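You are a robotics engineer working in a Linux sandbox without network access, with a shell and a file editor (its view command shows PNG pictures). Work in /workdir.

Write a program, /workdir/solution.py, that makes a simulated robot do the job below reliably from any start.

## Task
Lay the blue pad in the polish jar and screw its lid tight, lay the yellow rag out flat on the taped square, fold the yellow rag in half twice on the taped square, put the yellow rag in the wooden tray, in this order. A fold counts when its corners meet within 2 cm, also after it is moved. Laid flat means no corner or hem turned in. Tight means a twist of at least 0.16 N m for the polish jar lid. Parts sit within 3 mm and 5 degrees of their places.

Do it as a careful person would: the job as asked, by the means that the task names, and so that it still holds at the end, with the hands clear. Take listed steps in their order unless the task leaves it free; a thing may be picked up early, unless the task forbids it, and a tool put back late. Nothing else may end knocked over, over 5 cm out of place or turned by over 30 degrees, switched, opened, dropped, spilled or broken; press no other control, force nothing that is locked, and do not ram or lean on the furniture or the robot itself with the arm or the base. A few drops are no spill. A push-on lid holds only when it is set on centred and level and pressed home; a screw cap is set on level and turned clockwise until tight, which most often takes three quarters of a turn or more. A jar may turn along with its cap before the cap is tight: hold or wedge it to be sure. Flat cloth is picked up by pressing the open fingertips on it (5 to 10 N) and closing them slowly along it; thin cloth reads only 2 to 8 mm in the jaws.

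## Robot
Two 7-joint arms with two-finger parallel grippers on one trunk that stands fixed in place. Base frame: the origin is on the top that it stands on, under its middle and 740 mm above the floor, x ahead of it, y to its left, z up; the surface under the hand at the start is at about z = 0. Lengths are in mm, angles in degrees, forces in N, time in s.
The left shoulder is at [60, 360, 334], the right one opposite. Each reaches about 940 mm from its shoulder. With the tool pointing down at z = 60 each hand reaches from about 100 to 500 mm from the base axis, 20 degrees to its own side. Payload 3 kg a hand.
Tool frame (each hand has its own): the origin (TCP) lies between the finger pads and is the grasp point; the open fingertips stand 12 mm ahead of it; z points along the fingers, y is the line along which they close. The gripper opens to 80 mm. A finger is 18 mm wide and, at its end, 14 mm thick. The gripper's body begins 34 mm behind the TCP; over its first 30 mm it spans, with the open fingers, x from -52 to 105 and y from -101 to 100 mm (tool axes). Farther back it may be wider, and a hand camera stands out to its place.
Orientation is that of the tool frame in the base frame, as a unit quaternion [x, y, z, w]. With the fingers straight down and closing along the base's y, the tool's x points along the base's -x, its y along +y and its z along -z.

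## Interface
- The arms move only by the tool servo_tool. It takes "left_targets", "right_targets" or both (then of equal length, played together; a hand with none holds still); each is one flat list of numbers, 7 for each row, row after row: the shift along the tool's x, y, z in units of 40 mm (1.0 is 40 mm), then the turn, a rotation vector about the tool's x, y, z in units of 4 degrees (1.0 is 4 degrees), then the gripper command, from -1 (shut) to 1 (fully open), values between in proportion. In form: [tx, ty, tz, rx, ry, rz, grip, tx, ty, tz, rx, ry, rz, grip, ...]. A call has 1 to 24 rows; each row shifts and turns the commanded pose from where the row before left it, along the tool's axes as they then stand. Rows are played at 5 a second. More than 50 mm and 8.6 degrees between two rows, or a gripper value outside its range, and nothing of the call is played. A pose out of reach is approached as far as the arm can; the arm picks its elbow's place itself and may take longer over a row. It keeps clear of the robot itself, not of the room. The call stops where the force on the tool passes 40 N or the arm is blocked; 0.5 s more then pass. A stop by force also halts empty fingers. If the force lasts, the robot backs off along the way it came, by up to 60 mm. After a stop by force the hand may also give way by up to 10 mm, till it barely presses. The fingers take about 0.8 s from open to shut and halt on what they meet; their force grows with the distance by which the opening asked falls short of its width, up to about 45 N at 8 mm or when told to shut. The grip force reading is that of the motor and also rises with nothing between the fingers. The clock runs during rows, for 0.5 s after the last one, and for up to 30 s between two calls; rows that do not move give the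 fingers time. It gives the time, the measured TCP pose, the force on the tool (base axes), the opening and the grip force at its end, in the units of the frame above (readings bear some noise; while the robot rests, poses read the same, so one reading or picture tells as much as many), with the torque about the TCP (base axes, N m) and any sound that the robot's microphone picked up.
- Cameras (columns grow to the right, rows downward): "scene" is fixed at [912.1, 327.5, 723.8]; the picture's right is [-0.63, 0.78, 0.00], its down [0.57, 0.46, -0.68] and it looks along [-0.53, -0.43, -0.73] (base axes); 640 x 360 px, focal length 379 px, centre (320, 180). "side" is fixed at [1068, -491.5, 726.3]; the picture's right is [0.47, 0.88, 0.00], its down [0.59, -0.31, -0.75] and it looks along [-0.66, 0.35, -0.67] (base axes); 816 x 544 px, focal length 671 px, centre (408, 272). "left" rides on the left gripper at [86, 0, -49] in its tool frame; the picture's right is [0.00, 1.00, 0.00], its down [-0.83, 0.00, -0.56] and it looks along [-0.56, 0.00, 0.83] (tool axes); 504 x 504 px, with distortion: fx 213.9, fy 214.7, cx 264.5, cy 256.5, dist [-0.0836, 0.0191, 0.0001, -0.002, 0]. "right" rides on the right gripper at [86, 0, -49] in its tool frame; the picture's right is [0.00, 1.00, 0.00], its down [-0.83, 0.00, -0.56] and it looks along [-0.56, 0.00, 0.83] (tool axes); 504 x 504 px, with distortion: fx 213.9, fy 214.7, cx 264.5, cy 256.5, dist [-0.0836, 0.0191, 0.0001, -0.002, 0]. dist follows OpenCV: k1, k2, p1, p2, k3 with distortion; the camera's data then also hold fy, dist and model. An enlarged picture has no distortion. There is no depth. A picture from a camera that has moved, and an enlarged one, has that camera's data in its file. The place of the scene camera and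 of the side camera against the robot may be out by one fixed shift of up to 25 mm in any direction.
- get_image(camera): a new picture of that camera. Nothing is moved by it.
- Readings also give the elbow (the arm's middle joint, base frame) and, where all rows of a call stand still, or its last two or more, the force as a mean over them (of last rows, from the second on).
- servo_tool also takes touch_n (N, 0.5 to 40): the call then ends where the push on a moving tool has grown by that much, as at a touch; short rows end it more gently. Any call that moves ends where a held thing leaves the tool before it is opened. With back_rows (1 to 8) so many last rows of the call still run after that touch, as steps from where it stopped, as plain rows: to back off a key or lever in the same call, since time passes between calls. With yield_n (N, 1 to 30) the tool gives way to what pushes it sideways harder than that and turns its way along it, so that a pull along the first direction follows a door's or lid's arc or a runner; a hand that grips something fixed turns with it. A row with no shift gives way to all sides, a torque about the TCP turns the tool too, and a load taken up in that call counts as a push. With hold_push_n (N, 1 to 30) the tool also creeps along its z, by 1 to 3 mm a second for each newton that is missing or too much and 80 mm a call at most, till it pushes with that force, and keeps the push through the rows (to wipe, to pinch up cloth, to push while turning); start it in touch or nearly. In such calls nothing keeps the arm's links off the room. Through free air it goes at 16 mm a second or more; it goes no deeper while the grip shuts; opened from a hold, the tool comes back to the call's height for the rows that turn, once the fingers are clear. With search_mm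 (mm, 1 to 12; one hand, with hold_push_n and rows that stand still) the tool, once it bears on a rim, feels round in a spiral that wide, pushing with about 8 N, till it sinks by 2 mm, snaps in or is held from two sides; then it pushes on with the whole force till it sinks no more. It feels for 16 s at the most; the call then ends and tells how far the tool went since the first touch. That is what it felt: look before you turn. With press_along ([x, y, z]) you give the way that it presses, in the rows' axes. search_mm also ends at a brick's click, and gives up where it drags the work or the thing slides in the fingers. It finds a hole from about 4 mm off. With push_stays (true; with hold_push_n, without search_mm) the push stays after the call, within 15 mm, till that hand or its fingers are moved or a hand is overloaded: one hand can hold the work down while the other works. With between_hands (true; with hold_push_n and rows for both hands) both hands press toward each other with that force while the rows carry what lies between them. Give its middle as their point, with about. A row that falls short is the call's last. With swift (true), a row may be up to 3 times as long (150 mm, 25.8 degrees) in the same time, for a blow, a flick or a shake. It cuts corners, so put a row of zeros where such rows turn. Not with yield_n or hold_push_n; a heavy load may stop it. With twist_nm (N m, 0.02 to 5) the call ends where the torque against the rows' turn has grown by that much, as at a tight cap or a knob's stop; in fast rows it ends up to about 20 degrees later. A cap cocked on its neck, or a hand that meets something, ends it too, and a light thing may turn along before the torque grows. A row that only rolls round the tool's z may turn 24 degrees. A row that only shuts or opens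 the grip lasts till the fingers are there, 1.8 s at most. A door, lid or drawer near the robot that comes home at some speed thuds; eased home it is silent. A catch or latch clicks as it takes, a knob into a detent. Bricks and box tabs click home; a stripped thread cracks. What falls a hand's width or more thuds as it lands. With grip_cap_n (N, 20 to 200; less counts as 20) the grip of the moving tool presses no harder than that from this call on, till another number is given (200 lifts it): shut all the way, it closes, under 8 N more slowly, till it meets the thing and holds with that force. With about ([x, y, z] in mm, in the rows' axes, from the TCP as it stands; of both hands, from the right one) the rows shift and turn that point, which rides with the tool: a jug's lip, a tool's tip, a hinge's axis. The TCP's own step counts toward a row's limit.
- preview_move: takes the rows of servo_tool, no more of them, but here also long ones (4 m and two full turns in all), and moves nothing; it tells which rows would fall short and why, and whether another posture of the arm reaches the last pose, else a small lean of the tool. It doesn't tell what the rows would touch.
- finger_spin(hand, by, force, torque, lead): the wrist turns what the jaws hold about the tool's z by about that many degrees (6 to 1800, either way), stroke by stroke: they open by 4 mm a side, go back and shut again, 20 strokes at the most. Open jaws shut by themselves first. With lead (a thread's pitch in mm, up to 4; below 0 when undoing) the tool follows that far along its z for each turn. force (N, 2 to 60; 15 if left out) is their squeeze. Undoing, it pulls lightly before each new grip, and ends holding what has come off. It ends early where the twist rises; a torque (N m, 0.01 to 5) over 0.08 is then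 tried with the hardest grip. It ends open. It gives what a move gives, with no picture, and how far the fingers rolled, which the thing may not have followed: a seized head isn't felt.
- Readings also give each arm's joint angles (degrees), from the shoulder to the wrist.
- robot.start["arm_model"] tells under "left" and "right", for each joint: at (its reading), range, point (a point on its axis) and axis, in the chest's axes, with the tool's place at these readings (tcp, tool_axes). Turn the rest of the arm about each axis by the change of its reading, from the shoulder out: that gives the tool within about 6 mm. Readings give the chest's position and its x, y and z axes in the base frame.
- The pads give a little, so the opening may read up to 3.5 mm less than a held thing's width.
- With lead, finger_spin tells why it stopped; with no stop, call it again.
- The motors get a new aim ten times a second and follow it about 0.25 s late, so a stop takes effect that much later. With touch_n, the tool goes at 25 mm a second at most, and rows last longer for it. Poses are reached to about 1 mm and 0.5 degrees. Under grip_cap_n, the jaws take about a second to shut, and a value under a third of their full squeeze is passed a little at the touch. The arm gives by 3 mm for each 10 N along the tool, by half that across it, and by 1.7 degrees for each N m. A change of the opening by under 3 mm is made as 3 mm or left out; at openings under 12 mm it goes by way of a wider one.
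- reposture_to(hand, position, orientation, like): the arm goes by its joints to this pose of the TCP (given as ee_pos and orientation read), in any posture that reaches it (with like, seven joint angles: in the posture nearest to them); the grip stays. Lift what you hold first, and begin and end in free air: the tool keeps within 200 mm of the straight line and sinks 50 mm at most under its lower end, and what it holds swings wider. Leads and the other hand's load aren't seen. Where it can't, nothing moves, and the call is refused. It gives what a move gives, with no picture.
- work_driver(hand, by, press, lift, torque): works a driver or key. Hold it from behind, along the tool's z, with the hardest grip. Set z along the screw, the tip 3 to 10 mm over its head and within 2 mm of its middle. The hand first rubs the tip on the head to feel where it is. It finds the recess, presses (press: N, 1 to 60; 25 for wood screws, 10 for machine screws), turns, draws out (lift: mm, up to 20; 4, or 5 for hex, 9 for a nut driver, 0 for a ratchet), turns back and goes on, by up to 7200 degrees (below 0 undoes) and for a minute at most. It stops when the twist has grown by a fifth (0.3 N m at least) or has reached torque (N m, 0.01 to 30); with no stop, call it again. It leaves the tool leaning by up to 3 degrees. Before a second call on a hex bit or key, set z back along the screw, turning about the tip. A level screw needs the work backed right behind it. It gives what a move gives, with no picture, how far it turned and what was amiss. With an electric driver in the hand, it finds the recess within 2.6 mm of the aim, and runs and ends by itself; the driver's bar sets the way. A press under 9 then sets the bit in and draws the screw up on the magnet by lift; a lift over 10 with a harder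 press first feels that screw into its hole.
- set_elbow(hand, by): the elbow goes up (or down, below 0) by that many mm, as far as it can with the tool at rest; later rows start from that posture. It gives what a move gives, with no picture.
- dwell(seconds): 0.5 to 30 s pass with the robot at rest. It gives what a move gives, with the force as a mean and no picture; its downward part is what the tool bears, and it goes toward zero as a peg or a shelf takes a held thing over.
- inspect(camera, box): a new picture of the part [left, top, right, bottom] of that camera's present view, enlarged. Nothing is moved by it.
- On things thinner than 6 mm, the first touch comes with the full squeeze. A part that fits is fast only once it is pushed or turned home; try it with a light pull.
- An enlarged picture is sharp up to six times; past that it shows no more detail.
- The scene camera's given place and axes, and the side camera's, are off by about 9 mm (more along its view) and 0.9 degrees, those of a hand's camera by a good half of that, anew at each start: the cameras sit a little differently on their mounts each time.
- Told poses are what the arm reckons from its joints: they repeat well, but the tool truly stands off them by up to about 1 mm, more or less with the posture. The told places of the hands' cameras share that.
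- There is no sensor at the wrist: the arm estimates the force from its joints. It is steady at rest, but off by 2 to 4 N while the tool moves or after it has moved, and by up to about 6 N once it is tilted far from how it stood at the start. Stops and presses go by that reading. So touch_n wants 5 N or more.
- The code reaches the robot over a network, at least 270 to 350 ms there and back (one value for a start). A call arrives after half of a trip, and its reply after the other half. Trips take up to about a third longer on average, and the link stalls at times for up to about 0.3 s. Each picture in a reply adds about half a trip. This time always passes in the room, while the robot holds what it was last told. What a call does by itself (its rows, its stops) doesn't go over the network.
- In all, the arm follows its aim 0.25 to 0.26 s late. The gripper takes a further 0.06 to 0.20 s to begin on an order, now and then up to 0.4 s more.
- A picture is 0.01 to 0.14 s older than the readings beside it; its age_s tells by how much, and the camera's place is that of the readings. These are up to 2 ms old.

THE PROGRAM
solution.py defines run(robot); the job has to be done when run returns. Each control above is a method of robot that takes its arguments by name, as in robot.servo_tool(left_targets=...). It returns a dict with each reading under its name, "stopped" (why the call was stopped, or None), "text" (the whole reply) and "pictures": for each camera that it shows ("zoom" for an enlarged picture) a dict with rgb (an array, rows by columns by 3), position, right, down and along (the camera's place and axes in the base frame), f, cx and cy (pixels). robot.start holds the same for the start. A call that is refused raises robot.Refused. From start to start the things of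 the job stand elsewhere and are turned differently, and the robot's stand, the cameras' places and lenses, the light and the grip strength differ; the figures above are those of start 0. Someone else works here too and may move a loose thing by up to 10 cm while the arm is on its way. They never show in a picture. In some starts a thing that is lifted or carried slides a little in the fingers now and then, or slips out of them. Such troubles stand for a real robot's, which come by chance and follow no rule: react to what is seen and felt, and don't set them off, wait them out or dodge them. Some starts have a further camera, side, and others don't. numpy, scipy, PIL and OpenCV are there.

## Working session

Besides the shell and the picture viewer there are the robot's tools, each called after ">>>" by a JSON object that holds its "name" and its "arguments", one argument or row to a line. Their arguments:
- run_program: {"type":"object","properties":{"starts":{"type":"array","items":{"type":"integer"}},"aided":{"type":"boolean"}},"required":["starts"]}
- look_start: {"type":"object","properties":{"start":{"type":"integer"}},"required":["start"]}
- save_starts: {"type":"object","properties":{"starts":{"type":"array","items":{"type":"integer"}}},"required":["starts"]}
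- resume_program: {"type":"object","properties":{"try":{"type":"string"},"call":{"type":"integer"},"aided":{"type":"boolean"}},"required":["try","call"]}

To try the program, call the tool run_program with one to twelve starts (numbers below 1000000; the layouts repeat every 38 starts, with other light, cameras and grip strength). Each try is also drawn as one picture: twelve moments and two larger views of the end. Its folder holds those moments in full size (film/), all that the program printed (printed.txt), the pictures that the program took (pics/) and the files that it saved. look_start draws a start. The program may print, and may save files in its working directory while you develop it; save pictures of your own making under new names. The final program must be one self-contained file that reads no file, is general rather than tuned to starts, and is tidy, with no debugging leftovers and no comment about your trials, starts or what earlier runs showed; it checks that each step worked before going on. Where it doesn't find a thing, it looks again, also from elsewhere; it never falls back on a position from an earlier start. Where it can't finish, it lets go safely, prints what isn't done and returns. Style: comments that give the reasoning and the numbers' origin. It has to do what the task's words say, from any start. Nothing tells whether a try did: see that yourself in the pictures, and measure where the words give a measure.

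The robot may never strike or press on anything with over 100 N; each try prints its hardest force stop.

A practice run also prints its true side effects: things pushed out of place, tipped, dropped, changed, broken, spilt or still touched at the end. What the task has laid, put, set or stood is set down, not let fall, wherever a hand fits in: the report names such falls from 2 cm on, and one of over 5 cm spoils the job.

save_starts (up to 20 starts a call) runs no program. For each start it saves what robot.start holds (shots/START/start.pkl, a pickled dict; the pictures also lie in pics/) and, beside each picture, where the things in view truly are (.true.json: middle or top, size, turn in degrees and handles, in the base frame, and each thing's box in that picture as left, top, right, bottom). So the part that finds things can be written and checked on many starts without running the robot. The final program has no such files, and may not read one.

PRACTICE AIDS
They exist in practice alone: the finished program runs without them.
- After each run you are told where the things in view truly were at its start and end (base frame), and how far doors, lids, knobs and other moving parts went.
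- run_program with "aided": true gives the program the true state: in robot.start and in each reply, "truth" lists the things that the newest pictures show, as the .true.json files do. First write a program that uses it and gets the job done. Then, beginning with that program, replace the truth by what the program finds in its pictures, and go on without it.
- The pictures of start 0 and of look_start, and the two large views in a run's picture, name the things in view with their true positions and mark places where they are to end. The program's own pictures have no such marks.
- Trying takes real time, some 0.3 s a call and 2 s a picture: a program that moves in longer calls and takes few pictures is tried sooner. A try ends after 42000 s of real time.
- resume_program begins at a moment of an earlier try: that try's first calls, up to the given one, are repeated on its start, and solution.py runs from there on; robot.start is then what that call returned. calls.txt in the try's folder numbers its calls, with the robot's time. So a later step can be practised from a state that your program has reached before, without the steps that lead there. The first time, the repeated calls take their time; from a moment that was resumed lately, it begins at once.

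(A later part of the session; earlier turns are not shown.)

>>> {"name": "run_program", "arguments": {
  "starts": [0,1,2,3,4,5,6,7,8,10,13,14],
  "aided": true
}}

```text
start 0: the program crashed; ended at 51 s after 18 calls; force stops 0; side effects: buffing rag on the floor; picture: runs/016_start0/film.png
truly, at the start (base frame, mm): polish jar middle [467.0, 188.0, 38.0], turned 161.0 degrees; blue polish pad middle [542.0, 163.0, 20.0], turned 161.0 degrees; polish jar lid middle [649.0, 168.0, 16.0], turned 90.0 degrees; yellow rag middle [472.0, -135.0, 19.0], its own corners [[579.0, -167.0, 1.0], [546.0, -86.0, 1.0], [496.0, -42.0, 24.0], [334.0, -226.0, 2.0]], 29% lying open; taped square top [480.0, -140.0, 0.0], turned 90.0 degrees; wooden tray top [545.0, -499.0, 6.0], turned 83.0 degrees; polish board middle [542.0, 163.0, 6.0], turned 161.0 degrees; wooden tray middle [545.0, -499.0, 20.0], turned 83.0 degrees
truly, at the end (base frame, mm): polish jar middle [467.0, 188.0, 38.0], turned 161.0 degrees; blue polish pad middle [542.0, 163.0, 20.0], turned 161.0 degrees; polish jar lid middle [649.0, 168.0, 16.0], turned 90.0 degrees; yellow rag middle [739.0, -183.0, -726.0], its own corners [[819.0, -306.0, -739.0], [808.0, -217.0, -739.0], [740.0, 3.0, -730.0], [637.0, -167.0, -737.0]], 29% lying open; taped square top [480.0, -140.0, 0.0], turned 90.0 degrees; wooden tray top [545.0, -499.0, 6.0], turned 83.0 degrees; polish board middle [542.0, 163.0, 6.0], turned 161.0 degrees
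Traceback (most recent call last):
  File "solution.py", line 444, in run
    o,t=look(g,e,'FLAT')
        ~~~~^^^^^^^^^^^^
  File "solution.py", line 418, in look
    v=e.view('right'); t=rag(e.reply); o=Outline(v,Grid(c,260))
                                         ~~~~~~~^^^^^^^^^^^^^^^
  File "solution.py", line 368, in __init__
    contour = max(contours, key=cv2.contourArea)[:, 0, ::-1]
              ~~~^^^^^^^^^^^^^^^^^^^^^^^^^^^^^^^
ValueError: max() iterable argument is empty

start 1: the program crashed; ended at 42 s after 21 calls; force stops 5, the hardest at 40 N; side effects: buffing rag on the floor; picture: runs/016_start1/film.png
truly, at the start (base frame, mm): polish jar middle [427.0, 193.0, 38.0], turned 164.0 degrees; blue polish pad middle [635.0, 179.0, 15.0], turned 50.0 degrees; polish jar lid middle [605.0, 108.0, 15.0], turned 114.0 degrees; yellow rag middle [472.0, -135.0, 19.0], its own corners [[579.0, -167.0, 1.0], [546.0, -86.0, 1.0], [496.0, -42.0, 24.0], [334.0, -226.0, 2.0]], 29% lying open; taped square top [480.0, -140.0, 0.0], turned 90.0 degrees; wooden tray top [479.0, -508.0, 6.0], turned 102.0 degrees; polish board middle [504.0, 171.0, 6.0], turned 164.0 degrees; wooden tray middle [479.0, -508.0, 20.0], turned 102.0 degrees
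truly, at the end (base frame, mm): polish jar middle [427.0, 193.0, 38.0], turned 164.0 degrees; blue polish pad middle [635.0, 179.0, 15.0], turned 50.0 degrees; polish jar lid middle [605.0, 108.0, 15.0], turned 114.0 degrees; yellow rag middle [763.0, -64.0, -731.0], its own corners [[647.0, -200.0, -731.0], [684.0, 82.0, -739.0], [852.0, 43.0, -719.0], [662.0, -45.0, -731.0]], 41% lying open; taped square top [480.0, -140.0, 0.0], turned 90.0 degrees; wooden tray top [479.0, -508.0, 6.0], turned 102.0 degrees; polish board middle [504.0, 171.0, 6.0], turned 164.0 degrees
Traceback (most recent call last):
  File "solution.py", line 444, in run
    o,t=look(g,e,'FLAT')
        ~~~~^^^^^^^^^^^^
  File "solution.py", line 418, in look
    v=e.view('right'); t=rag(e.reply); o=Outline(v,Grid(c,260))
                                         ~~~~~~~^^^^^^^^^^^^^^^
  File "solution.py", line 368, in __init__
    contour = max(contours, key=cv2.contourArea)[:, 0, ::-1]
              ~~~^^^^^^^^^^^^^^^^^^^^^^^^^^^^^^^
ValueError: max() iterable argument is empty

start 2: the program crashed; ended at 51 s after 18 calls; force stops 0; side effects: buffing rag on the floor; picture: runs/016_start2/film.png
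truly, at the start (base frame, mm): polish jar middle [461.0, 175.0, 38.0], turned 174.0 degrees; blue polish pad middle [541.0, 166.0, 20.0], turned 174.0 degrees; polish jar lid middle [622.0, 178.0, 19.0], turned -51.0 degrees; yellow rag middle [472.0, -135.0, 19.0], its own corners [[579.0, -167.0, 1.0], [546.0, -86.0, 1.0], [496.0, -42.0, 24.0], [334.0, -226.0, 2.0]], 29% lying open; taped square top [480.0, -140.0, 0.0], turned 90.0 degrees; wooden tray top [473.0, -491.0, 6.0], turned 90.0 degrees; polish board middle [541.0, 166.0, 6.0], turned 174.0 degrees; wooden tray middle [473.0, -491.0, 20.0], turned 90.0 degrees
truly, at the end (base frame, mm): polish jar middle [461.0, 175.0, 38.0], turned 174.0 degrees; blue polish pad middle [541.0, 166.0, 20.0], turned 174.0 degrees; polish jar lid middle [622.0, 178.0, 19.0], turned -51.0 degrees; yellow rag middle [746.0, -153.0, -723.0], its own corners [[758.0, -186.0, -739.0], [820.0, -135.0, -739.0], [741.0, 7.0, -728.0], [747.0, -278.0, -731.0]], 23% lying open; taped square top [480.0, -140.0, 0.0], turned 90.0 degrees; wooden tray top [473.0, -491.0, 6.0], turned 90.0 degrees; polish board middle [541.0, 166.0, 6.0], turned 174.0 degrees
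Traceback (most recent call last):
  File "solution.py", line 444, in run
    o,t=look(g,e,'FLAT')
        ~~~~^^^^^^^^^^^^
  File "solution.py", line 418, in look
    v=e.view('right'); t=rag(e.reply); o=Outline(v,Grid(c,260))
                                         ~~~~~~~^^^^^^^^^^^^^^^
  File "solution.py", line 368, in __init__
    contour = max(contours, key=cv2.contourArea)[:, 0, ::-1]
              ~~~^^^^^^^^^^^^^^^^^^^^^^^^^^^^^^^
ValueError: max() iterable argument is empty

start 3: the program crashed; ended at 42 s after 21 calls; force stops 5, the hardest at 40 N; side effects: buffing rag on the floor; picture: runs/016_start3/film.png
truly, at the start (base frame, mm): polish jar middle [451.0, 167.0, 38.0], turned 174.0 degrees; blue polish pad middle [530.0, 159.0, 20.0], turned 174.0 degrees; polish jar lid middle [632.0, 188.0, 16.0], turned -35.0 degrees; yellow rag middle [472.0, -135.0, 19.0], its own corners [[579.0, -167.0, 1.0], [546.0, -86.0, 1.0], [496.0, -42.0, 24.0], [334.0, -226.0, 2.0]], 29% lying open; taped square top [480.0, -140.0, 0.0], turned 90.0 degrees; wooden tray top [524.0, -503.0, 6.0], turned 92.0 degrees; polish board middle [530.0, 159.0, 6.0], turned 174.0 degrees; wooden tray middle [524.0, -503.0, 20.0], turned 92.0 degrees
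truly, at the end (base frame, mm): polish jar middle [451.0, 167.0, 38.0], turned 174.0 degrees; blue polish pad middle [530.0, 159.0, 20.0], turned 174.0 degrees; polish jar lid middle [632.0, 188.0, 16.0], turned -35.0 degrees; yellow rag middle [774.0, -46.0, -734.0], its own corners [[678.0, -28.0, -732.0], [734.0, -85.0, -728.0], [877.0, 151.0, -739.0], [967.0, -89.0, -739.0]], 53% lying open; taped square top [480.0, -140.0, 0.0], turned 90.0 degrees; wooden tray top [524.0, -503.0, 6.0], turned 92.0 degrees; polish board middle [530.0, 159.0, 6.0], turned 174.0 degrees
Traceback (most recent call last):
  File "solution.py", line 444, in run
    o,t=look(g,e,'FLAT')
        ~~~~^^^^^^^^^^^^
  File "solution.py", line 418, in look
    v=e.view('right'); t=rag(e.reply); o=Outline(v,Grid(c,260))
                                         ~~~~~~~^^^^^^^^^^^^^^^
  File "solution.py", line 368, in __init__
    contour = max(contours, key=cv2.contourArea)[:, 0, ::-1]
              ~~~^^^^^^^^^^^^^^^^^^^^^^^^^^^^^^^
ValueError: max() iterable argument is empty

start 4: the program crashed; ended at 47 s after 18 calls; force stops 0; side effects: buffing rag on the floor; picture: runs/016_start4/film.png
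truly, at the start (base frame, mm): polish jar middle [424.0, 187.0, 38.0], turned 173.0 degrees; blue polish pad middle [504.0, 177.0, 20.0], turned 173.0 degrees; polish jar lid middle [605.0, 199.0, 17.0], turned -16.0 degrees; yellow rag middle [472.0, -135.0, 19.0], its own corners [[579.0, -167.0, 1.0], [546.0, -86.0, 1.0], [496.0, -42.0, 24.0], [334.0, -226.0, 2.0]], 29% lying open; taped square top [480.0, -140.0, 0.0], turned 90.0 degrees; wooden tray top [534.0, -507.0, 6.0], turned 85.0 degrees; polish board middle [504.0, 177.0, 6.0], turned 173.0 degrees; wooden tray middle [534.0, -507.0, 20.0], turned 85.0 degrees
truly, at the end (base frame, mm): polish jar middle [424.0, 187.0, 38.0], turned 173.0 degrees; blue polish pad middle [504.0, 177.0, 20.0], turned 173.0 degrees; polish jar lid middle [605.0, 199.0, 17.0], turned -16.0 degrees; yellow rag middle [770.0, -211.0, -722.0], its own corners [[743.0, -308.0, -737.0], [839.0, -220.0, -737.0], [764.0, -43.0, -739.0], [692.0, -212.0, -739.0]], 23% lying open; taped square top [480.0, -140.0, 0.0], turned 90.0 degrees; wooden tray top [534.0, -507.0, 6.0], turned 85.0 degrees; polish board middle [504.0, 177.0, 6.0], turned 173.0 degrees
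Traceback (most recent call last):
  File "solution.py", line 444, in run
    o,t=look(g,e,'FLAT')
        ~~~~^^^^^^^^^^^^
  File "solution.py", line 418, in look
    v=e.view('right'); t=rag(e.reply); o=Outline(v,Grid(c,260))
                                         ~~~~~~~^^^^^^^^^^^^^^^
  File "solution.py", line 368, in __init__
    contour = max(contours, key=cv2.contourArea)[:, 0, ::-1]
              ~~~^^^^^^^^^^^^^^^^^^^^^^^^^^^^^^^
ValueError: max() iterable argument is empty

start 5: the program crashed; ended at 45 s after 21 calls; force stops 5, the hardest at 40 N; side effects: buffing rag on the floor; picture: runs/016_start5/film.png
truly, at the start (base frame, mm): polish jar middle [460.0, 180.0, 38.0], turned 164.0 degrees; blue polish pad middle [537.0, 157.0, 20.0], turned 164.0 degrees; polish jar lid middle [650.0, 158.0, 15.0], turned -65.0 degrees; yellow rag middle [472.0, -135.0, 19.0], its own corners [[579.0, -167.0, 1.0], [546.0, -86.0, 1.0], [496.0, -42.0, 24.0], [334.0, -226.0, 2.0]], 29% lying open; taped square top [480.0, -140.0, 0.0], turned 90.0 degrees; wooden tray top [474.0, -490.0, 6.0], turned 93.0 degrees; polish board middle [537.0, 157.0, 6.0], turned 164.0 degrees; wooden tray middle [474.0, -490.0, 20.0], turned 93.0 degrees
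truly, at the end (base frame, mm): polish jar middle [460.0, 180.0, 38.0], turned 164.0 degrees; blue polish pad middle [537.0, 157.0, 20.0], turned 164.0 degrees; polish jar lid middle [650.0, 158.0, 15.0], turned -65.0 degrees; yellow rag middle [827.0, -95.0, -725.0], its own corners [[968.0, -47.0, -736.0], [696.0, -123.0, -739.0], [771.0, -65.0, -739.0], [795.0, 29.0, -738.0]], 29% lying open; taped square top [480.0, -140.0, 0.0], turned 90.0 degrees; wooden tray top [474.0, -490.0, 6.0], turned 93.0 degrees; polish board middle [537.0, 157.0, 6.0], turned 164.0 degrees
Traceback (most recent call last):
  File "solution.py", line 444, in run
    o,t=look(g,e,'FLAT')
        ~~~~^^^^^^^^^^^^
  File "solution.py", line 418, in look
    v=e.view('right'); t=rag(e.reply); o=Outline(v,Grid(c,260))
                                         ~~~~~~~^^^^^^^^^^^^^^^
  File "solution.py", line 368, in __init__
    contour = max(contours, key=cv2.contourArea)[:, 0, ::-1]
              ~~~^^^^^^^^^^^^^^^^^^^^^^^^^^^^^^^
ValueError: max() iterable argument is empty

start 6: the program crashed; ended at 51 s after 18 calls; force stops 0; side effects: buffing rag on the floor; picture: runs/016_start6/film.png
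truly, at the start (base frame, mm): polish jar middle [465.0, 148.0, 38.0], turned -163.0 degrees; blue polish pad middle [541.0, 171.0, 20.0], turned -163.0 degrees; polish jar lid middle [646.0, 196.0, 19.0], turned 62.0 degrees; yellow rag middle [472.0, -135.0, 19.0], its own corners [[579.0, -167.0, 1.0], [546.0, -86.0, 1.0], [496.0, -42.0, 24.0], [334.0, -226.0, 2.0]], 29% lying open; taped square top [480.0, -140.0, 0.0], turned 90.0 degrees; wooden tray top [526.0, -499.0, 6.0], turned 98.0 degrees; polish board middle [541.0, 171.0, 6.0], turned -163.0 degrees; wooden tray middle [526.0, -499.0, 20.0], turned 98.0 degrees
truly, at the end (base frame, mm): polish jar middle [465.0, 148.0, 38.0], turned -163.0 degrees; blue polish pad middle [541.0, 171.0, 20.0], turned -163.0 degrees; polish jar lid middle [646.0, 196.0, 19.0], turned 62.0 degrees; yellow rag middle [744.0, -134.0, -724.0], its own corners [[770.0, -166.0, -739.0], [785.0, -82.0, -739.0], [710.0, 12.0, -725.0], [874.0, -233.0, -739.0]], 28% lying open; taped square top [480.0, -140.0, 0.0], turned 90.0 degrees; wooden tray top [526.0, -499.0, 6.0], turned 98.0 degrees; polish board middle [541.0, 171.0, 6.0], turned -163.0 degrees
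Traceback (most recent call last):
  File "solution.py", line 444, in run
    o,t=look(g,e,'FLAT')
        ~~~~^^^^^^^^^^^^
  File "solution.py", line 418, in look
    v=e.view('right'); t=rag(e.reply); o=Outline(v,Grid(c,260))
                                         ~~~~~~~^^^^^^^^^^^^^^^
  File "solution.py", line 368, in __init__
    contour = max(contours, key=cv2.contourArea)[:, 0, ::-1]
              ~~~^^^^^^^^^^^^^^^^^^^^^^^^^^^^^^^
ValueError: max() iterable argument is empty

start 7: the program crashed; ended at 43 s after 21 calls; force stops 5, the hardest at 40 N; side effects: buffing rag on the floor; picture: runs/016_start7/film.png
truly, at the start (base frame, mm): polish jar middle [433.0, 179.0, 38.0], turned 180.0 degrees; blue polish pad middle [513.0, 178.0, 20.0], turned 180.0 degrees; polish jar lid middle [633.0, 178.0, 18.0], turned -163.0 degrees; yellow rag middle [472.0, -135.0, 19.0], its own corners [[579.0, -167.0, 1.0], [546.0, -86.0, 1.0], [496.0, -42.0, 24.0], [334.0, -226.0, 2.0]], 29% lying open; taped square top [480.0, -140.0, 0.0], turned 90.0 degrees; wooden tray top [570.0, -493.0, 6.0], turned 87.0 degrees; polish board middle [513.0, 178.0, 6.0], turned 180.0 degrees; wooden tray middle [570.0, -493.0, 20.0], turned 87.0 degrees
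truly, at the end (base frame, mm): polish jar middle [433.0, 179.0, 38.0], turned 180.0 degrees; blue polish pad middle [513.0, 178.0, 20.0], turned 180.0 degrees; polish jar lid middle [633.0, 178.0, 18.0], turned -163.0 degrees; yellow rag middle [814.0, 35.0, -723.0], its own corners [[798.0, -53.0, -738.0], [646.0, -20.0, -736.0], [883.0, 81.0, -736.0], [882.0, 161.0, -735.0]], 25% lying open; taped square top [480.0, -140.0, 0.0], turned 90.0 degrees; wooden tray top [570.0, -493.0, 6.0], turned 87.0 degrees; polish board middle [513.0, 178.0, 6.0], turned 180.0 degrees
Traceback (most recent call last):
  File "solution.py", line 444, in run
    o,t=look(g,e,'FLAT')
        ~~~~^^^^^^^^^^^^
  File "solution.py", line 418, in look
    v=e.view('right'); t=rag(e.reply); o=Outline(v,Grid(c,260))
                                         ~~~~~~~^^^^^^^^^^^^^^^
  File "solution.py", line 368, in __init__
    contour = max(contours, key=cv2.contourArea)[:, 0, ::-1]
              ~~~^^^^^^^^^^^^^^^^^^^^^^^^^^^^^^^
ValueError: max() iterable argument is empty

start 8: the program crashed; ended at 47 s after 19 calls; force stops 1, the hardest at 40 N; side effects: buffing rag on the floor; picture: runs/016_start8/film.png
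truly, at the start (base frame, mm): polish jar middle [427.0, 191.0, 38.0], turned 173.0 degrees; blue polish pad middle [506.0, 181.0, 20.0], turned 173.0 degrees; polish jar lid middle [618.0, 124.0, 14.0], turned 142.0 degrees; yellow rag middle [472.0, -135.0, 19.0], its own corners [[579.0, -167.0, 1.0], [546.0, -86.0, 1.0], [496.0, -42.0, 24.0], [334.0, -226.0, 2.0]], 29% lying open; taped square top [480.0, -140.0, 0.0], turned 90.0 degrees; wooden tray top [561.0, -490.0, 6.0], turned 86.0 degrees; polish board middle [506.0, 181.0, 6.0], turned 173.0 degrees; wooden tray middle [561.0, -490.0, 20.0], turned 86.0 degrees
truly, at the end (base frame, mm): polish jar middle [427.0, 191.0, 38.0], turned 173.0 degrees; blue polish pad middle [506.0, 181.0, 20.0], turned 173.0 degrees; polish jar lid middle [618.0, 124.0, 14.0], turned 142.0 degrees; yellow rag middle [753.0, -143.0, -722.0], its own corners [[739.0, -150.0, -739.0], [841.0, -88.0, -738.0], [673.0, -50.0, -738.0], [820.0, -271.0, -738.0]], 22% lying open; taped square top [480.0, -140.0, 0.0], turned 90.0 degrees; wooden tray top [561.0, -490.0, 6.0], turned 86.0 degrees; polish board middle [506.0, 181.0, 6.0], turned 173.0 degrees
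Traceback (most recent call last):
  File "solution.py", line 444, in run
    o,t=look(g,e,'FLAT')
        ~~~~^^^^^^^^^^^^
  File "solution.py", line 418, in look
    v=e.view('right'); t=rag(e.reply); o=Outline(v,Grid(c,260))
                                         ~~~~~~~^^^^^^^^^^^^^^^
  File "solution.py", line 368, in __init__
    contour = max(contours, key=cv2.contourArea)[:, 0, ::-1]
              ~~~^^^^^^^^^^^^^^^^^^^^^^^^^^^^^^^
ValueError: max() iterable argument is empty

start 10: the program crashed; ended at 56 s after 18 calls; force stops 0; side effects: buffing rag on the floor; picture: runs/016_start10/film.png
truly, at the start (base frame, mm): polish jar middle [503.0, 168.0, 38.0], turned -175.0 degrees; blue polish pad middle [583.0, 175.0, 20.0], turned -175.0 degrees; polish jar lid middle [662.0, 182.0, 19.0], turned -175.0 degrees; yellow rag middle [472.0, -135.0, 19.0], its own corners [[579.0, -167.0, 1.0], [546.0, -86.0, 1.0], [496.0, -42.0, 24.0], [334.0, -226.0, 2.0]], 29% lying open; taped square top [480.0, -140.0, 0.0], turned 90.0 degrees; wooden tray top [567.0, -492.0, 6.0], turned 91.0 degrees; polish board middle [583.0, 175.0, 6.0], turned -175.0 degrees; wooden tray middle [567.0, -492.0, 20.0], turned 91.0 degrees
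truly, at the end (base frame, mm): polish jar middle [503.0, 168.0, 38.0], turned -175.0 degrees; blue polish pad middle [583.0, 175.0, 20.0], turned -175.0 degrees; polish jar lid middle [662.0, 182.0, 19.0], turned -175.0 degrees; yellow rag middle [741.0, -158.0, -724.0], its own corners [[761.0, -244.0, -734.0], [834.0, -137.0, -739.0], [679.0, 2.0, -725.0], [839.0, -208.0, -734.0]], 25% lying open; taped square top [480.0, -140.0, 0.0], turned 90.0 degrees; wooden tray top [567.0, -492.0, 6.0], turned 91.0 degrees; polish board middle [583.0, 175.0, 6.0], turned -175.0 degrees
Traceback (most recent call last):
  File "solution.py", line 444, in run
    o,t=look(g,e,'FLAT')
        ~~~~^^^^^^^^^^^^
  File "solution.py", line 418, in look
    v=e.view('right'); t=rag(e.reply); o=Outline(v,Grid(c,260))
                                         ~~~~~~~^^^^^^^^^^^^^^^
  File "solution.py", line 368, in __init__
    contour = max(contours, key=cv2.contourArea)[:, 0, ::-1]
              ~~~^^^^^^^^^^^^^^^^^^^^^^^^^^^^^^^
ValueError: max() iterable argument is empty

start 13: the program crashed; ended at 55 s after 18 calls; force stops 0; side effects: buffing rag on the floor; picture: runs/016_start13/film.png
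truly, at the start (base frame, mm): polish jar middle [629.0, 94.0, 33.0], turned 82.0 degrees; blue polish pad middle [534.0, 183.0, 20.0], turned 163.0 degrees; polish jar lid middle [662.0, 181.0, 14.0], turned -101.0 degrees; yellow rag middle [472.0, -135.0, 19.0], its own corners [[579.0, -167.0, 1.0], [546.0, -86.0, 1.0], [496.0, -42.0, 24.0], [334.0, -226.0, 2.0]], 29% lying open; taped square top [480.0, -140.0, 0.0], turned 90.0 degrees; wooden tray top [498.0, -505.0, 6.0], turned 80.0 degrees; polish board middle [534.0, 183.0, 6.0], turned 163.0 degrees; wooden tray middle [498.0, -505.0, 20.0], turned 80.0 degrees
truly, at the end (base frame, mm): polish jar middle [629.0, 94.0, 33.0], turned 82.0 degrees; blue polish pad middle [534.0, 183.0, 20.0], turned 163.0 degrees; polish jar lid middle [662.0, 181.0, 14.0], turned -101.0 degrees; yellow rag middle [742.0, -195.0, -724.0], its own corners [[783.0, -316.0, -739.0], [827.0, -198.0, -739.0], [684.0, -40.0, -734.0], [741.0, -238.0, -707.0]], 22% lying open; taped square top [480.0, -140.0, 0.0], turned 90.0 degrees; wooden tray top [498.0, -505.0, 6.0], turned 80.0 degrees; polish board middle [534.0, 183.0, 6.0], turned 163.0 degrees
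Traceback (most recent call last):
  File "solution.py", line 444, in run
    o,t=look(g,e,'FLAT')
        ~~~~^^^^^^^^^^^^
  File "solution.py", line 418, in look
    v=e.view('right'); t=rag(e.reply); o=Outline(v,Grid(c,260))
                                         ~~~~~~~^^^^^^^^^^^^^^^
  File "solution.py", line 368, in __init__
    contour = max(contours, key=cv2.contourArea)[:, 0, ::-1]
              ~~~^^^^^^^^^^^^^^^^^^^^^^^^^^^^^^^
ValueError: max() iterable argument is empty

start 14: the program crashed; ended at 42 s after 21 calls; force stops 5, the hardest at 40 N; side effects: buffing rag on the floor; picture: runs/016_start14/film.png
truly, at the start (base frame, mm): polish jar middle [446.0, 176.0, 38.0], turned 172.0 degrees; blue polish pad middle [526.0, 166.0, 20.0], turned 172.0 degrees; polish jar lid middle [610.0, 171.0, 19.0], turned 82.0 degrees; yellow rag middle [472.0, -135.0, 19.0], its own corners [[579.0, -167.0, 1.0], [546.0, -86.0, 1.0], [496.0, -42.0, 24.0], [334.0, -226.0, 2.0]], 29% lying open; taped square top [480.0, -140.0, 0.0], turned 90.0 degrees; wooden tray top [477.0, -493.0, 6.0], turned 93.0 degrees; polish board middle [526.0, 166.0, 6.0], turned 172.0 degrees; wooden tray middle [477.0, -493.0, 20.0], turned 93.0 degrees
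truly, at the end (base frame, mm): polish jar middle [446.0, 176.0, 38.0], turned 172.0 degrees; blue polish pad middle [526.0, 166.0, 20.0], turned 172.0 degrees; polish jar lid middle [610.0, 171.0, 19.0], turned 82.0 degrees; yellow rag middle [794.0, -61.0, -726.0], its own corners [[915.0, -17.0, -739.0], [650.0, -122.0, -739.0], [819.0, 83.0, -739.0], [678.0, -21.0, -730.0]], 30% lying open; taped square top [480.0, -140.0, 0.0], turned 90.0 degrees; wooden tray top [477.0, -493.0, 6.0], turned 93.0 degrees; polish board middle [526.0, 166.0, 6.0], turned 172.0 degrees
Traceback (most recent call last):
  File "solution.py", line 444, in run
    o,t=look(g,e,'FLAT')
        ~~~~^^^^^^^^^^^^
  File "solution.py", line 418, in look
    v=e.view('right'); t=rag(e.reply); o=Outline(v,Grid(c,260))
                                         ~~~~~~~^^^^^^^^^^^^^^^
  File "solution.py", line 368, in __init__
    contour = max(contours, key=cv2.contourArea)[:, 0, ::-1]
              ~~~^^^^^^^^^^^^^^^^^^^^^^^^^^^^^^^
ValueError: max() iterable argument is empty
```

```bash
cd /workdir && for s in 0 1 8; do cut -c1-170 runs/016_start$s/log.txt; cut -c1-160 runs/016_start$s/calls.txt | tail -12; done; grep -n "def pinch" -A22 src/e6.py | head -60
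```

```text
 down 20 l z14.1 F5.7 w60.0 g0.0 r z13.9 F6.5 w60.0 g0.0  
 pinch 37 l z14.3 F4.2 w3.2 g12.4 r z13.9 F4.0 w2.8 g7.0  
 lay 44 l z369.5 F-0.6 w3.2 g12.8 r z369.4 F0.2 w2.8 g6.6  SHORT
7 9.9 s servo_tool
8 10.3 s get_image
9 10.8 s get_image
10 15.3 s servo_tool
11 18.2 s servo_tool
12 20.1 s servo_tool
13 37.2 s servo_tool
14 42.3 s servo_tool
15 44.5 s servo_tool
16 47.1 s servo_tool
17 50.5 s servo_tool
18 50.8 s get_image
 down 19 l z14.0 F1.6 w60.0 g0.0 r z14.8 F2.9 w60.0 g0.1 stopped in row 6 (right hand): the force on the tool passed  
 STOP 21 l z13.9 F1.9 w50.0 g0.0 r z15.2 F1.3 w50.0 g0.1 stopped in row 2 (right hand): the force on the tool passed  
 STOP 23 l z13.7 F0.9 w40.0 g0.1 r z15.6 F2.7 w40.0 g0.0 stopped in row 2 (right hand): the force on the tool passed  
 STOP 25 l z13.7 F0.9 w30.0 g0.1 r z15.2 F1.5 w30.0 g0.1 stopped in row 2 (right hand): the force on the tool passed  
 STOP 27 l z13.7 F1.5 w20.0 g0.1 r z15.3 F2.7 w20.0 g0.1 stopped in row 2 (right hand): the force on the tool passed  
 pinch 27 l z13.7 F1.5 w20.0 g0.1 r z15.3 F2.7 w20.0 g0.1 stopped in row 2 (right hand): the force on the tool passed  
 lay 35 l z369.7 F-1.0 w3.2 g19.7 r z368.6 F-1.1 w0.0 g15.3  SHORT
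10 14.7 s servo_tool
11 17.5 s servo_tool
12 19.9 s servo_tool
13 21.8 s servo_tool
14 23.7 s servo_tool
15 25.3 s servo_tool
16 27.3 s servo_tool
17 32.9 s servo_tool
18 35.0 s servo_tool
19 37.4 s servo_tool
20 41.3 s servo_tool
21 41.6 s get_image
 down 19 l z13.9 F3.2 w59.8 g0.1 r z13.8 F4.7 w60.1 g0.1  
 STOP 21 l z14.0 F1.0 w30.1 g0.0 r z13.8 F6.2 w30.1 g0.1 stopped in row 4 (right hand): the force on the tool passed  
 pinch 32 l z15.8 F5.9 w8.4 g26.3 r z14.0 F4.1 w2.8 g5.6  
 lay 39 l z369.2 F-1.9 w3.4 g7.4 r z370.4 F-0.9 w2.5 g5.3  SHORT
8 9.8 s get_image
9 10.3 s get_image
10 14.6 s servo_tool
11 17.4 s servo_tool
12 19.3 s servo_tool
13 21.8 s servo_tool
14 32.8 s servo_tool
15 37.6 s servo_tool
16 39.7 s servo_tool
17 42.2 s servo_tool
18 46.0 s servo_tool
19 46.3 s get_image
```

View /workdir/runs/016_start0/film.png

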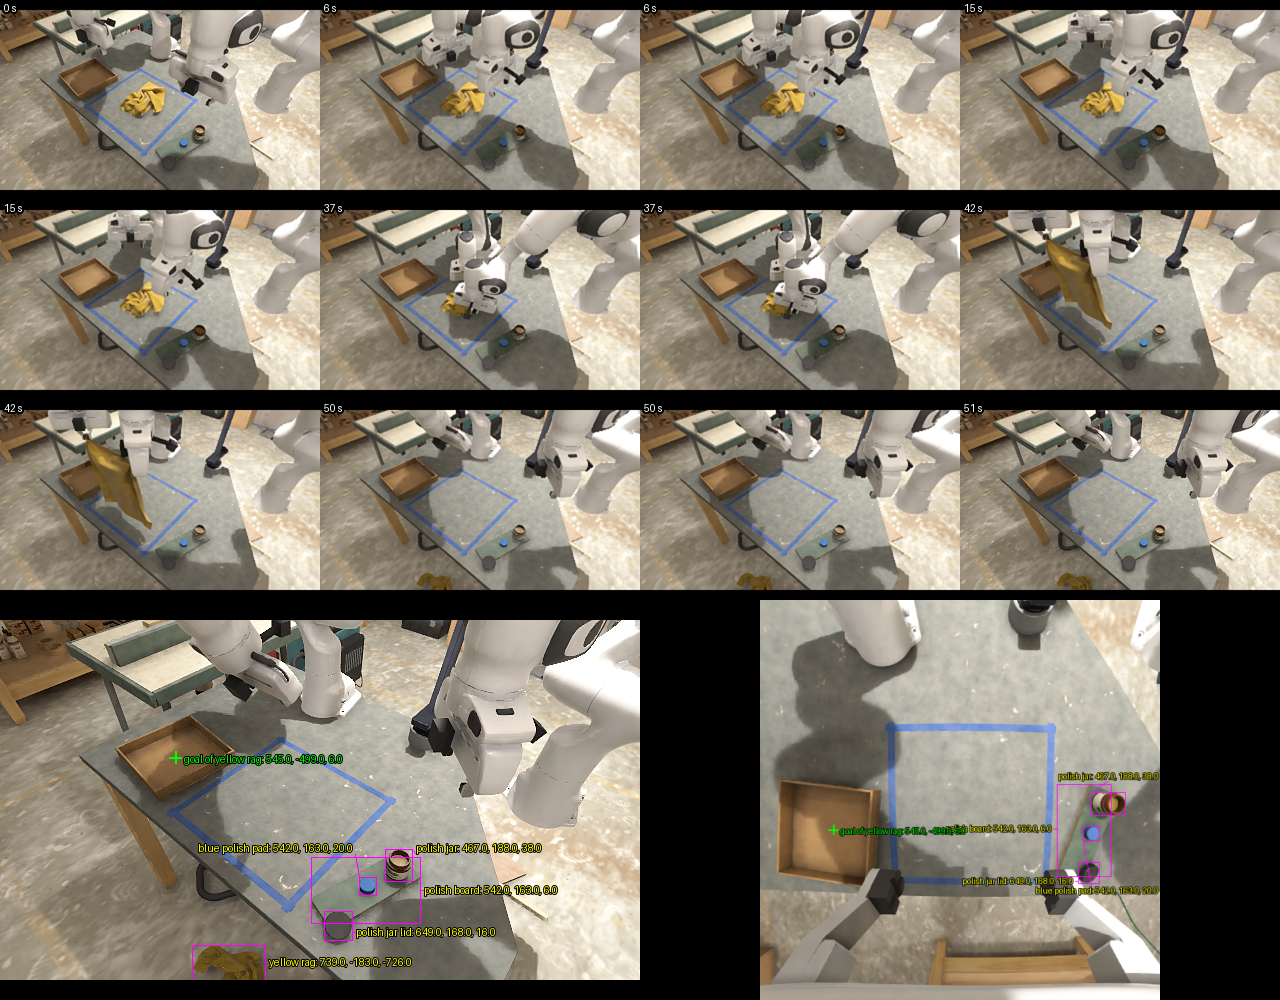

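```bash
cd /workdir && cat src/e6.py | cut -c1-220 | head -70; grep -c "force on" runs/010_start*/log.txt runs/007_start*/log.txt | tr '\n' ' '; grep -h "down\|STOP" runs/016_start{2,3,4,5,6,7,10,13,14}/log.txt | cut -c1-110 | grep -v STOP
```

```text
def thing(r,n):
    t=[t for t in r.get('truth',[]) if t['name']==n and 'centre' in t]
    return t[0] if t else None
def tr(g,cam='left'):
    r=g.call('get_image',camera=cam)
    print('  T',[(n[-4:],t['centre'],t['yaw'],t['tilt']) for n in ('polish jar','blue polish pad','polish jar lid') for t in [thing(r,n)] if t]); return r
def txt(g):
    print('   ',[l for l in g.r['text'].split('\n') if not l.startswith(('left_','right_','chest','time','right j'))], g.r['left_moment'], g.r.get('left_mean force'), round(g.yaw('left'),1))
def view(g,P,yaw,pitch,dist):
    R=down(yaw,pitch); cam=np.array([86,0,-49.]); al=np.array([-0.563,0,0.826])
    aim=np.array([-0.563+0.2*0.826,0,0.826+0.2*0.563]); aim/=np.linalg.norm(aim)
    p=np.array(P)-R@(cam+dist*aim)
    g.go(left=(p,yaw,80,pitch)); g.pic('left')
def run(robot):
    g=Rig(robot); s=start_no()
    T={n:np.array(thing(robot.start,n)['centre']) for n in ('polish jar','blue polish pad','polish jar lid')}
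    jar,pad,lid=T.values()
    for r,l in ((([470,-200,300],0,80,25),([520,100,300],-20,80,25)),(([480,-220,220],80,80,10),([460,60,220],-90,80,10)),(([430,-260,300],150,80,20),([450,70,300],-160,80,20))):
        g.go(right=r,left=l); g.pic('left'); g.pic('right')
    g.go(right=([430,-350,250],60,80,0))
    for P in (lid,pad,jar):
        view(g,P+[0,0,10],-90,10,190); 
    for P in (jar,pad,lid):
        view(g,P+[0,0,10],0,10,190)
    V={2:(10,0),6:(20,0),9:(28,0),10:(15,2),14:(20,1),17:(0,0)}
    if s not in V: return
    F,off=V[s]
    g.go(left=(pad+[0,0,80],-60,50)); g.pic('left')
    g.go(left=([*pad[:2],12+11+12],),step=15); g.go(left=(None,None,0),opts=dict(grip_cap_n=20)); g.show('pad')
    g.go(left=([*pad[:2],110],)); g.pic('left')
    g.go(left=([*jar[:2],110],)); g.pic('left')
    g.go(left=([*jar[:2],70],),step=5,opts=dict(touch_n=5)); g.show('rim'); tr(g)
    g.go(left=(g.pos('left')+[0,0,1],None,44)); g.go(left=([*jar[:2],140],)); tr(g)
    g.go(left=(lid+[0,0,80],60,76)); g.pic('left')
    g.go(left=([*lid[:2],12+3+12],),step=15); g.go(left=(None,None,0),opts=dict(grip_cap_n=200)); g.show('lid')
    g.go(left=([*lid[:2],110],)); g.pic('left')
    g.go(left=([jar[0]+off,jar[1],90],75)); g.pic('left')
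    g.go(left=([jar[0]+off,jar[1],55],),step=4,opts=dict(touch_n=6)); g.show('on'); tr(g)
    if F==0:
        g.call('finger_spin',hand='left',by=720,force=20,torque=0.25,lead=3); g.show('spin'); txt(g); tr(g)
    else:
      for k in range(3):
        for j in range(3):
            g.call('servo_tool',left_targets=[0,0,0,0,0,2,-1]*12,hold_push_n=F,twist_nm=0.25); g.show('turn'); txt(g); tr(g)
            if g.r['stopped']: break
        if g.r['stopped']: break
        g.go(left=(None,None,70)); g.go(left=(None,75,70)); g.go(left=(None,None,0)); g.show('regrip')
      g.call('dwell',seconds=0.5); txt(g)
    g.go(left=(None,None,76)); g.go(left=(g.pos('left')+[0,0,80],)); tr(g)
runs/010_start0/log.txt:0 runs/010_start1/log.txt:0 runs/010_start10/log.txt:0 runs/010_start13/log.txt:0 runs/010_start14/log.txt:0 runs/010_start2/log.txt:0 runs/010_start3/log.txt:1 runs/010_start4/log.txt:0 runs/010_start5/log.txt:0 runs/010_start6/log.txt:0 runs/010_start7/log.txt:0 runs/010_start8/log.txt:0 runs/007_start0/log.txt:0 runs/007_start1/log.txt:0 runs/007_start10/log.txt:0 runs/007_start13/log.txt:1 runs/007_start14/log.txt:0 runs/007_start2/log.txt:0 runs/007_start3/log.txt:1 runs/007_start4/log.txt:0 runs/007_start5/log.txt:1 runs/007_start6/log.txt:0 runs/007_start7/log.txt:0 runs/007_start8/log.txt:1  down 19 l z13.9 F4.1 w60.1 g0.1 r z14.7 F-1.1 w60.1 g0.1  
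 down 20 l z14.4 F0.2 w60.0 g0.0 r z15.3 F0.6 w60.0 g0.1 stopped in row 6 (right hand): the force on the tool 
 down 19 l z14.1 F3.3 w59.8 g0.0 r z13.7 F11.6 w59.8 g0.2  
 down 22 l z14.1 F3.5 w59.9 g0.0 r z15.0 F1.8 w59.9 g0.1 stopped in row 6 (right hand): the force on the tool 
 down 19 l z14.6 F3.5 w59.8 g0.0 r z14.0 F4.7 w60.1 g0.0  
 down 20 l z13.7 F0.2 w60.1 g0.3 r z13.9 F4.8 w60.1 g0.0 stopped in row 6 (right hand): the force on the tool 
 down 19 l z13.8 F4.8 w59.8 g0.0 r z14.1 F0.3 w60.1 g0.1  
 down 19 l z13.8 F4.8 w59.9 g0.1 r z13.8 F5.2 w59.9 g0.1  
 down 20 l z14.1 F-3.2 w59.9 g0.0 r z15.0 F2.1 w59.9 g0.1 stopped in row 6 (right hand): the force on the tool
```

```bash
cd /workdir && cat src/core0.py | cut -c1-200; ls runs/016_start1/
```

```text
import time, pickle, os
import numpy as np, cv2
from scipy.spatial.transform import Rotation as Rot
np.set_printoptions(precision=2, suppress=True, linewidth=200)
HANDS = ("left", "right")
DOWN = np.diag([-1.0, 1.0, -1.0])
def rz(d): return Rot.from_euler("z", d, degrees=True).as_matrix()
def rot(axis, d):
    a=np.asarray(axis,float); return Rot.from_rotvec(a/np.linalg.norm(a)*d, degrees=True).as_matrix()
def down(yaw=0.0, pitch=0.0): return rz(yaw) @ rot([0,1,0],pitch) @ DOWN
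class Rig:
    def __init__(s, robot):
        s.robot=robot; s.r=robot.start
        s.grip={h: float(np.clip(s.r[h+"_width"]/40-1,-1,1)) if s.r[h+"_width"]>15 else -1.0 for h in HANDS}
        s.n=0
    def pos(s,h): return np.array(s.r[h+"_ee_pos"],float)
    def R(s,h): return Rot.from_quat(s.r[h+"_orientation"]).as_matrix()
    def call(s,name,**k):
        t=time.time(); r=getattr(s.robot,name)(**k)
        if 'left_ee_pos' in r: s.r=r
        s.dt=time.time()-t
        return r
    def play(s, paths, **k):
        # paths: hand -> list of (p,R,grip)
        n=max(len(v) for v in paths.values())
        paths={h:list(v)+[v[-1]]*(n-len(v)) for h,v in paths.items()}
        prev={h:(s.pos(h),s.R(h)) for h in paths}
        for i in range(0,n,24):
            a={}
            for h,v in paths.items():
                rows=[]; p0,R0=prev[h]
                for p,R,g in v[i:i+24]:
                    rows+=list(R0.T@(p-p0)/40)+list(Rot.from_matrix(R0.T@R).as_rotvec(degrees=True)/4)+[g]
                    p0,R0=p,R; s.grip[h]=g
                prev[h]=(p0,R0); a[h+"_targets"]=[float(x) for x in rows]
            r=s.call("servo_tool",**a,**k)
            short=[l for l in r['text'].split('\n') if 'out of reach' in l]
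            if short: print('SHORT',[l[:5]+l[55:] for l in short])
            if r["stopped"] or short: break
        return r
    def move(s, step=45, turn=8, hold=0, opts={}, **goals):
        # goals: hand=(p,R,width) any None
        G={}; n=1
        for h,g in goals.items():
            g=tuple(g)+(None,)*(3-len(g))
            p=s.pos(h) if g[0] is None else np.array(g[0],float); R=s.R(h) if g[1] is None else g[1]
            rv=Rot.from_matrix(s.R(h).T@R).as_rotvec(degrees=True)
            n=max(n,int(np.ceil(np.linalg.norm(p-s.pos(h))/step)),int(np.ceil(np.linalg.norm(rv)/turn)))
            if len(g)>3: rv=np.array([0,0,-g[3]],float); n=max(n,int(np.ceil(abs(g[3])/turn)))
            G[h]=(p,rv,s.grip[h] if g[2] is None else g[2]/40-1)
        paths={h:[(s.pos(h)+(p-s.pos(h))*t,s.R(h)@Rot.from_rotvec(rv*t,degrees=True).as_matrix(),g) for t in list(np.arange(1,n+1)/n)+[1]*hold] for h,(p,rv,g) in G.items()}
        return s.play(paths,**opts)
    def show(s,tag=''):
        r=s.r
        print(f"{tag} t={r['time']} dt={s.dt:.1f}", *[f"| {h[0]} {r[h+'_ee_pos']} F{r[h+'_force']} w{r[h+'_width']} g{r[h+'_finger_force']}" for h in HANDS], (r.get('stopped') or '')[11:75])
    def pic(s,c):
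        r=s.call("get_image",camera=c); p=r["pictures"][c]
        return p

    def yaw(s,h):
        R=s.R(h); y=np.degrees(np.arctan2(-R[0,1],R[1,1]))
        mid=-100 if h=='left' else 52
        return (y-mid+180)%360-180+mid
    def go(s, step=45, turn=8, hold=0, opts={}, **goals):
        # goals: hand=(p,yaw,width[,pitch]); yaw is taken in the hand's own range
        G={}; n=1
        for h,g in goals.items():
            g=tuple(g)+(None,)*(4-len(g))
            p=s.pos(h) if g[0] is None else np.array(g[0],float)
            y0=s.yaw(h); mid=-100 if h=='left' else 52
            y1=y0 if g[1] is None else (g[1]-mid+180)%360-180+mid
            T0=Rot.from_matrix(down(y0).T@s.R(h)).as_rotvec(degrees=True); T1=Rot.from_matrix(down(0).T@down(0,g[3] or 0)).as_rotvec(degrees=True)
            n=max(n,int(np.ceil(np.linalg.norm(p-s.pos(h))/step)),int(np.ceil(np.hypot(y1-y0,np.linalg.norm(T1-T0))/turn)))
            G[h]=(p,y0,y1,T0,T1,s.grip[h] if g[2] is None else g[2]/40-1)
        paths={h:[(s.pos(h)+(p-s.pos(h))*t,down(y0+(y1-y0)*t)@Rot.from_rotvec(T0+(T1-T0)*t,degrees=True).as_matrix(),g) for t in list(np.arange(1,n+1)/n)+[1]*hold] for h,(p,y0,y1,T0,T1,g) in G.items()
        return s.play(paths,**opts)
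calls.txt
film
film.png
log.txt
pics
printed.txt
solution.py
```

```bash
cd /workdir && sed -n '/^def pinch/,/^def [a-oq-z]/p' runs/010_start0/solution.py | cut -c1-220; sed -n '/^def run/,$p' runs/010_start0/solution.py | cut -c1-240 | head -24; cut -c1-200 runs/010_start0/log.txt | head -14; sed -n '/^def pinch/,/^def [a-oq-z]/p' runs/014_start6/solution.py | cut -c1-220
```

```text
def pinch(g,goals,w,z=13.3,n=6,over=70):
    g.go(**{h:([*xy,over],yaw,w) for h,(xy,yaw) in goals.items()})
    paths={}
    for h,(xy,yaw) in goals.items():
        P=lambda dz,w:(np.array([*xy,z+dz]),down(yaw),w/40-1)
        paths[h]=[P(37,w),P(19,w),P(9,w),P(4,w),P(1.2,w),P(0,w),P(0,w)]+[P(0.06*(-1)**k,x) for k,x in enumerate(np.linspace(w,12,n)[1:])]+[P(0,0)]
    g.play(paths); g.show('pinch')
    for k in range(3):
        if not g.r['stopped']: break
        g.play({h:[(g.pos(h),g.R(h),-1)] for h in goals}); g.show('again')
def look(g,tag):
def run(robot):
    g=Rig(robot); s=start_no()
    k=[0,1,2,3,4,5,6,7,8,10,13,14].index(s)
    zr,out,sep=[(35,0,280),(50,0,280),(25,10,280),(35,10,270)][k%4]
    c=np.array([334,-226.]); d=np.array([1,1])/2**.5
    g.go(left=([500,60,250],-90),right=([400,-260,250],30))
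    pinch(g,{'right':(c+25*d,45),'left':([484,-48],-160)},60)
    g.go(right=(g.pos('right')+[15,0,50],),left=(g.pos('left')+[0,0,50],),step=25)
    g.go(right=([600,-265,370],45),left=([600,-15,370],-45),step=35)
    both=lambda x,z,e=0,**k: g.go(right=([x,-130-sep/2-e,z],),left=([x,-130+sep/2+e,z],),**k)
    both(600,370,step=10); both(690,350,step=30,hold=2); both(655,300,step=25); both(360,zr+20,step=30); both(335,zr,step=10); g.show('lay')
    g.go(right=(g.pos('right')+[0,-out,0],None,60),left=(g.pos('left')+[0,out,0],None,60),hold=3)
    g.go(right=(g.pos('right')+[40,0,70],),left=(g.pos('left')+[0,0,70],))
    t=look(g,'FLAT')
    if not t or t['lies_open']<0.8: return
    C=np.array(t['own_corners'])[:,:2]
    n=(C[2]+C[3])/2; f=(C[0]+C[1])/2; u=unit(f-n); v=np.array([-u[1],u[0]]); a=ang(u)
    n=n+15*u; f=f-15*u
    g.go(right=([*(f-[0,60]),200],a+180),left=([*(n+[0,100]),200],a))
    pinch(g,{'right':(f,a+180),'left':(n,a)},60,n=[6,4,3][k%3])
    B={'right':f,'left':n}
    dy=lambda y:v*(y-n[1])
    sweep(g,B,[(0*v,100),(0*v,205),(dy(-320),205),(dy(-320),180)]); g.show('hang'); print(ragp(g.call('get_image',camera='side')))
    prof=[[(-240,145),(-90,25),(-56,20)],[(-270,155),(-110,25),(-56,25)],[(-56,20)]][k//4]
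pinch t=20.2 dt=173.4 | l [484.2, -47.8, 14.4] F[-0.7, 0.6, 5.0] w2.8 g45.3 | r [352.2, -208.7, 13.6] F[-2.4, -4.3, 21.0] w3.0 g5.6 
lay t=35.9 dt=17.3 | l [334.3, 9.9, 34.9] F[0.9, -1.5, -0.6] w2.8 g45.2 | r [334.6, -269.7, 35.4] F[1.2, 2.3, -0.8] w2.8 g5.4 
FLAT RAG [[671, -294, 1], [646, 38, 1], [295, 21, 17], [298, -298, 5]] open 0.95 top 17.0
pinch t=67.5 dt=140.7 | l [310.9, -137.9, 14.4] F[0.1, -1.8, 3.1] w2.8 g7.5 | r [643.2, -128.3, 14.0] F[-0.1, 0.6, 2.9] w2.8 g6.1 
hang t=72.6 dt=48.0 | l [316.8, -320.8, 177.9] F[-0.7, 0.3, 0.1] w2.8 g7.4 | r [650.1, -311.1, 178.0] F[0.6, -1.7, 0.2] w2.8 g5.4 
RAG [[678, -325, 17], [664, -295, 19], [302, -324, 14], [306, -344, 15]] open 0.13 top 182.0
lay t=77.6 dt=49.4 | l [308.6, -55.5, 20.0] F[0.1, -1.0, -0.2] w2.8 g7.4 | r [640.9, -45.9, 21.8] F[0.2, -0.2, -0.1] w2.8 g6.1 
FOLD1 RAG [[674, -193, 1], [651, -173, 1], [294, -204, 1], [298, -207, 4]] open 0.5 top 13.0
[[659.0, -30.0, 13.0], [297.0, -43.0, 12.0], [294.0, -204.0, 1.0], [674.0, -193.0, 1.0]] [30, 380, 358, 376, 355, 6]
pinch t=102.2 dt=88.2 | l [469.5, -46.5, 15.5] F[-0.6, -0.5, 1.4] w4.0 g17.1 | r [478.5, -179.5, 16.0] F[0.7, -0.4, 1.5] w0.0 g0.8 
hang t=108.4 dt=69.6 | l [661.8, -33.4, 196.2] F[0.0, 0.5, -0.3] w4.0 g17.7 | r [669.4, -167.9, 196.0] F[0.2, -0.2, 1.3] w0.0 g0.1 
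RAG [[624, -68, 1], [627, -88, 8], [602, -87, 1], [632, -91, 1]] open 0.11 top 202.0
lay t=113.7 dt=41.6 | l [382.4, -52.2, 23.8] F[-0.6, -0.3, -0.5] w4.0 g18.2 | r [388.9, -184.3, 24.5] F[0.5, -0.6, 1.8] w0.0 g0.1 
FOLD2 RAG [[592, -52, 1], [590, -75, 5], [572, -77, 3], [578, -85, 14]] open 0.26 top 26.0
```

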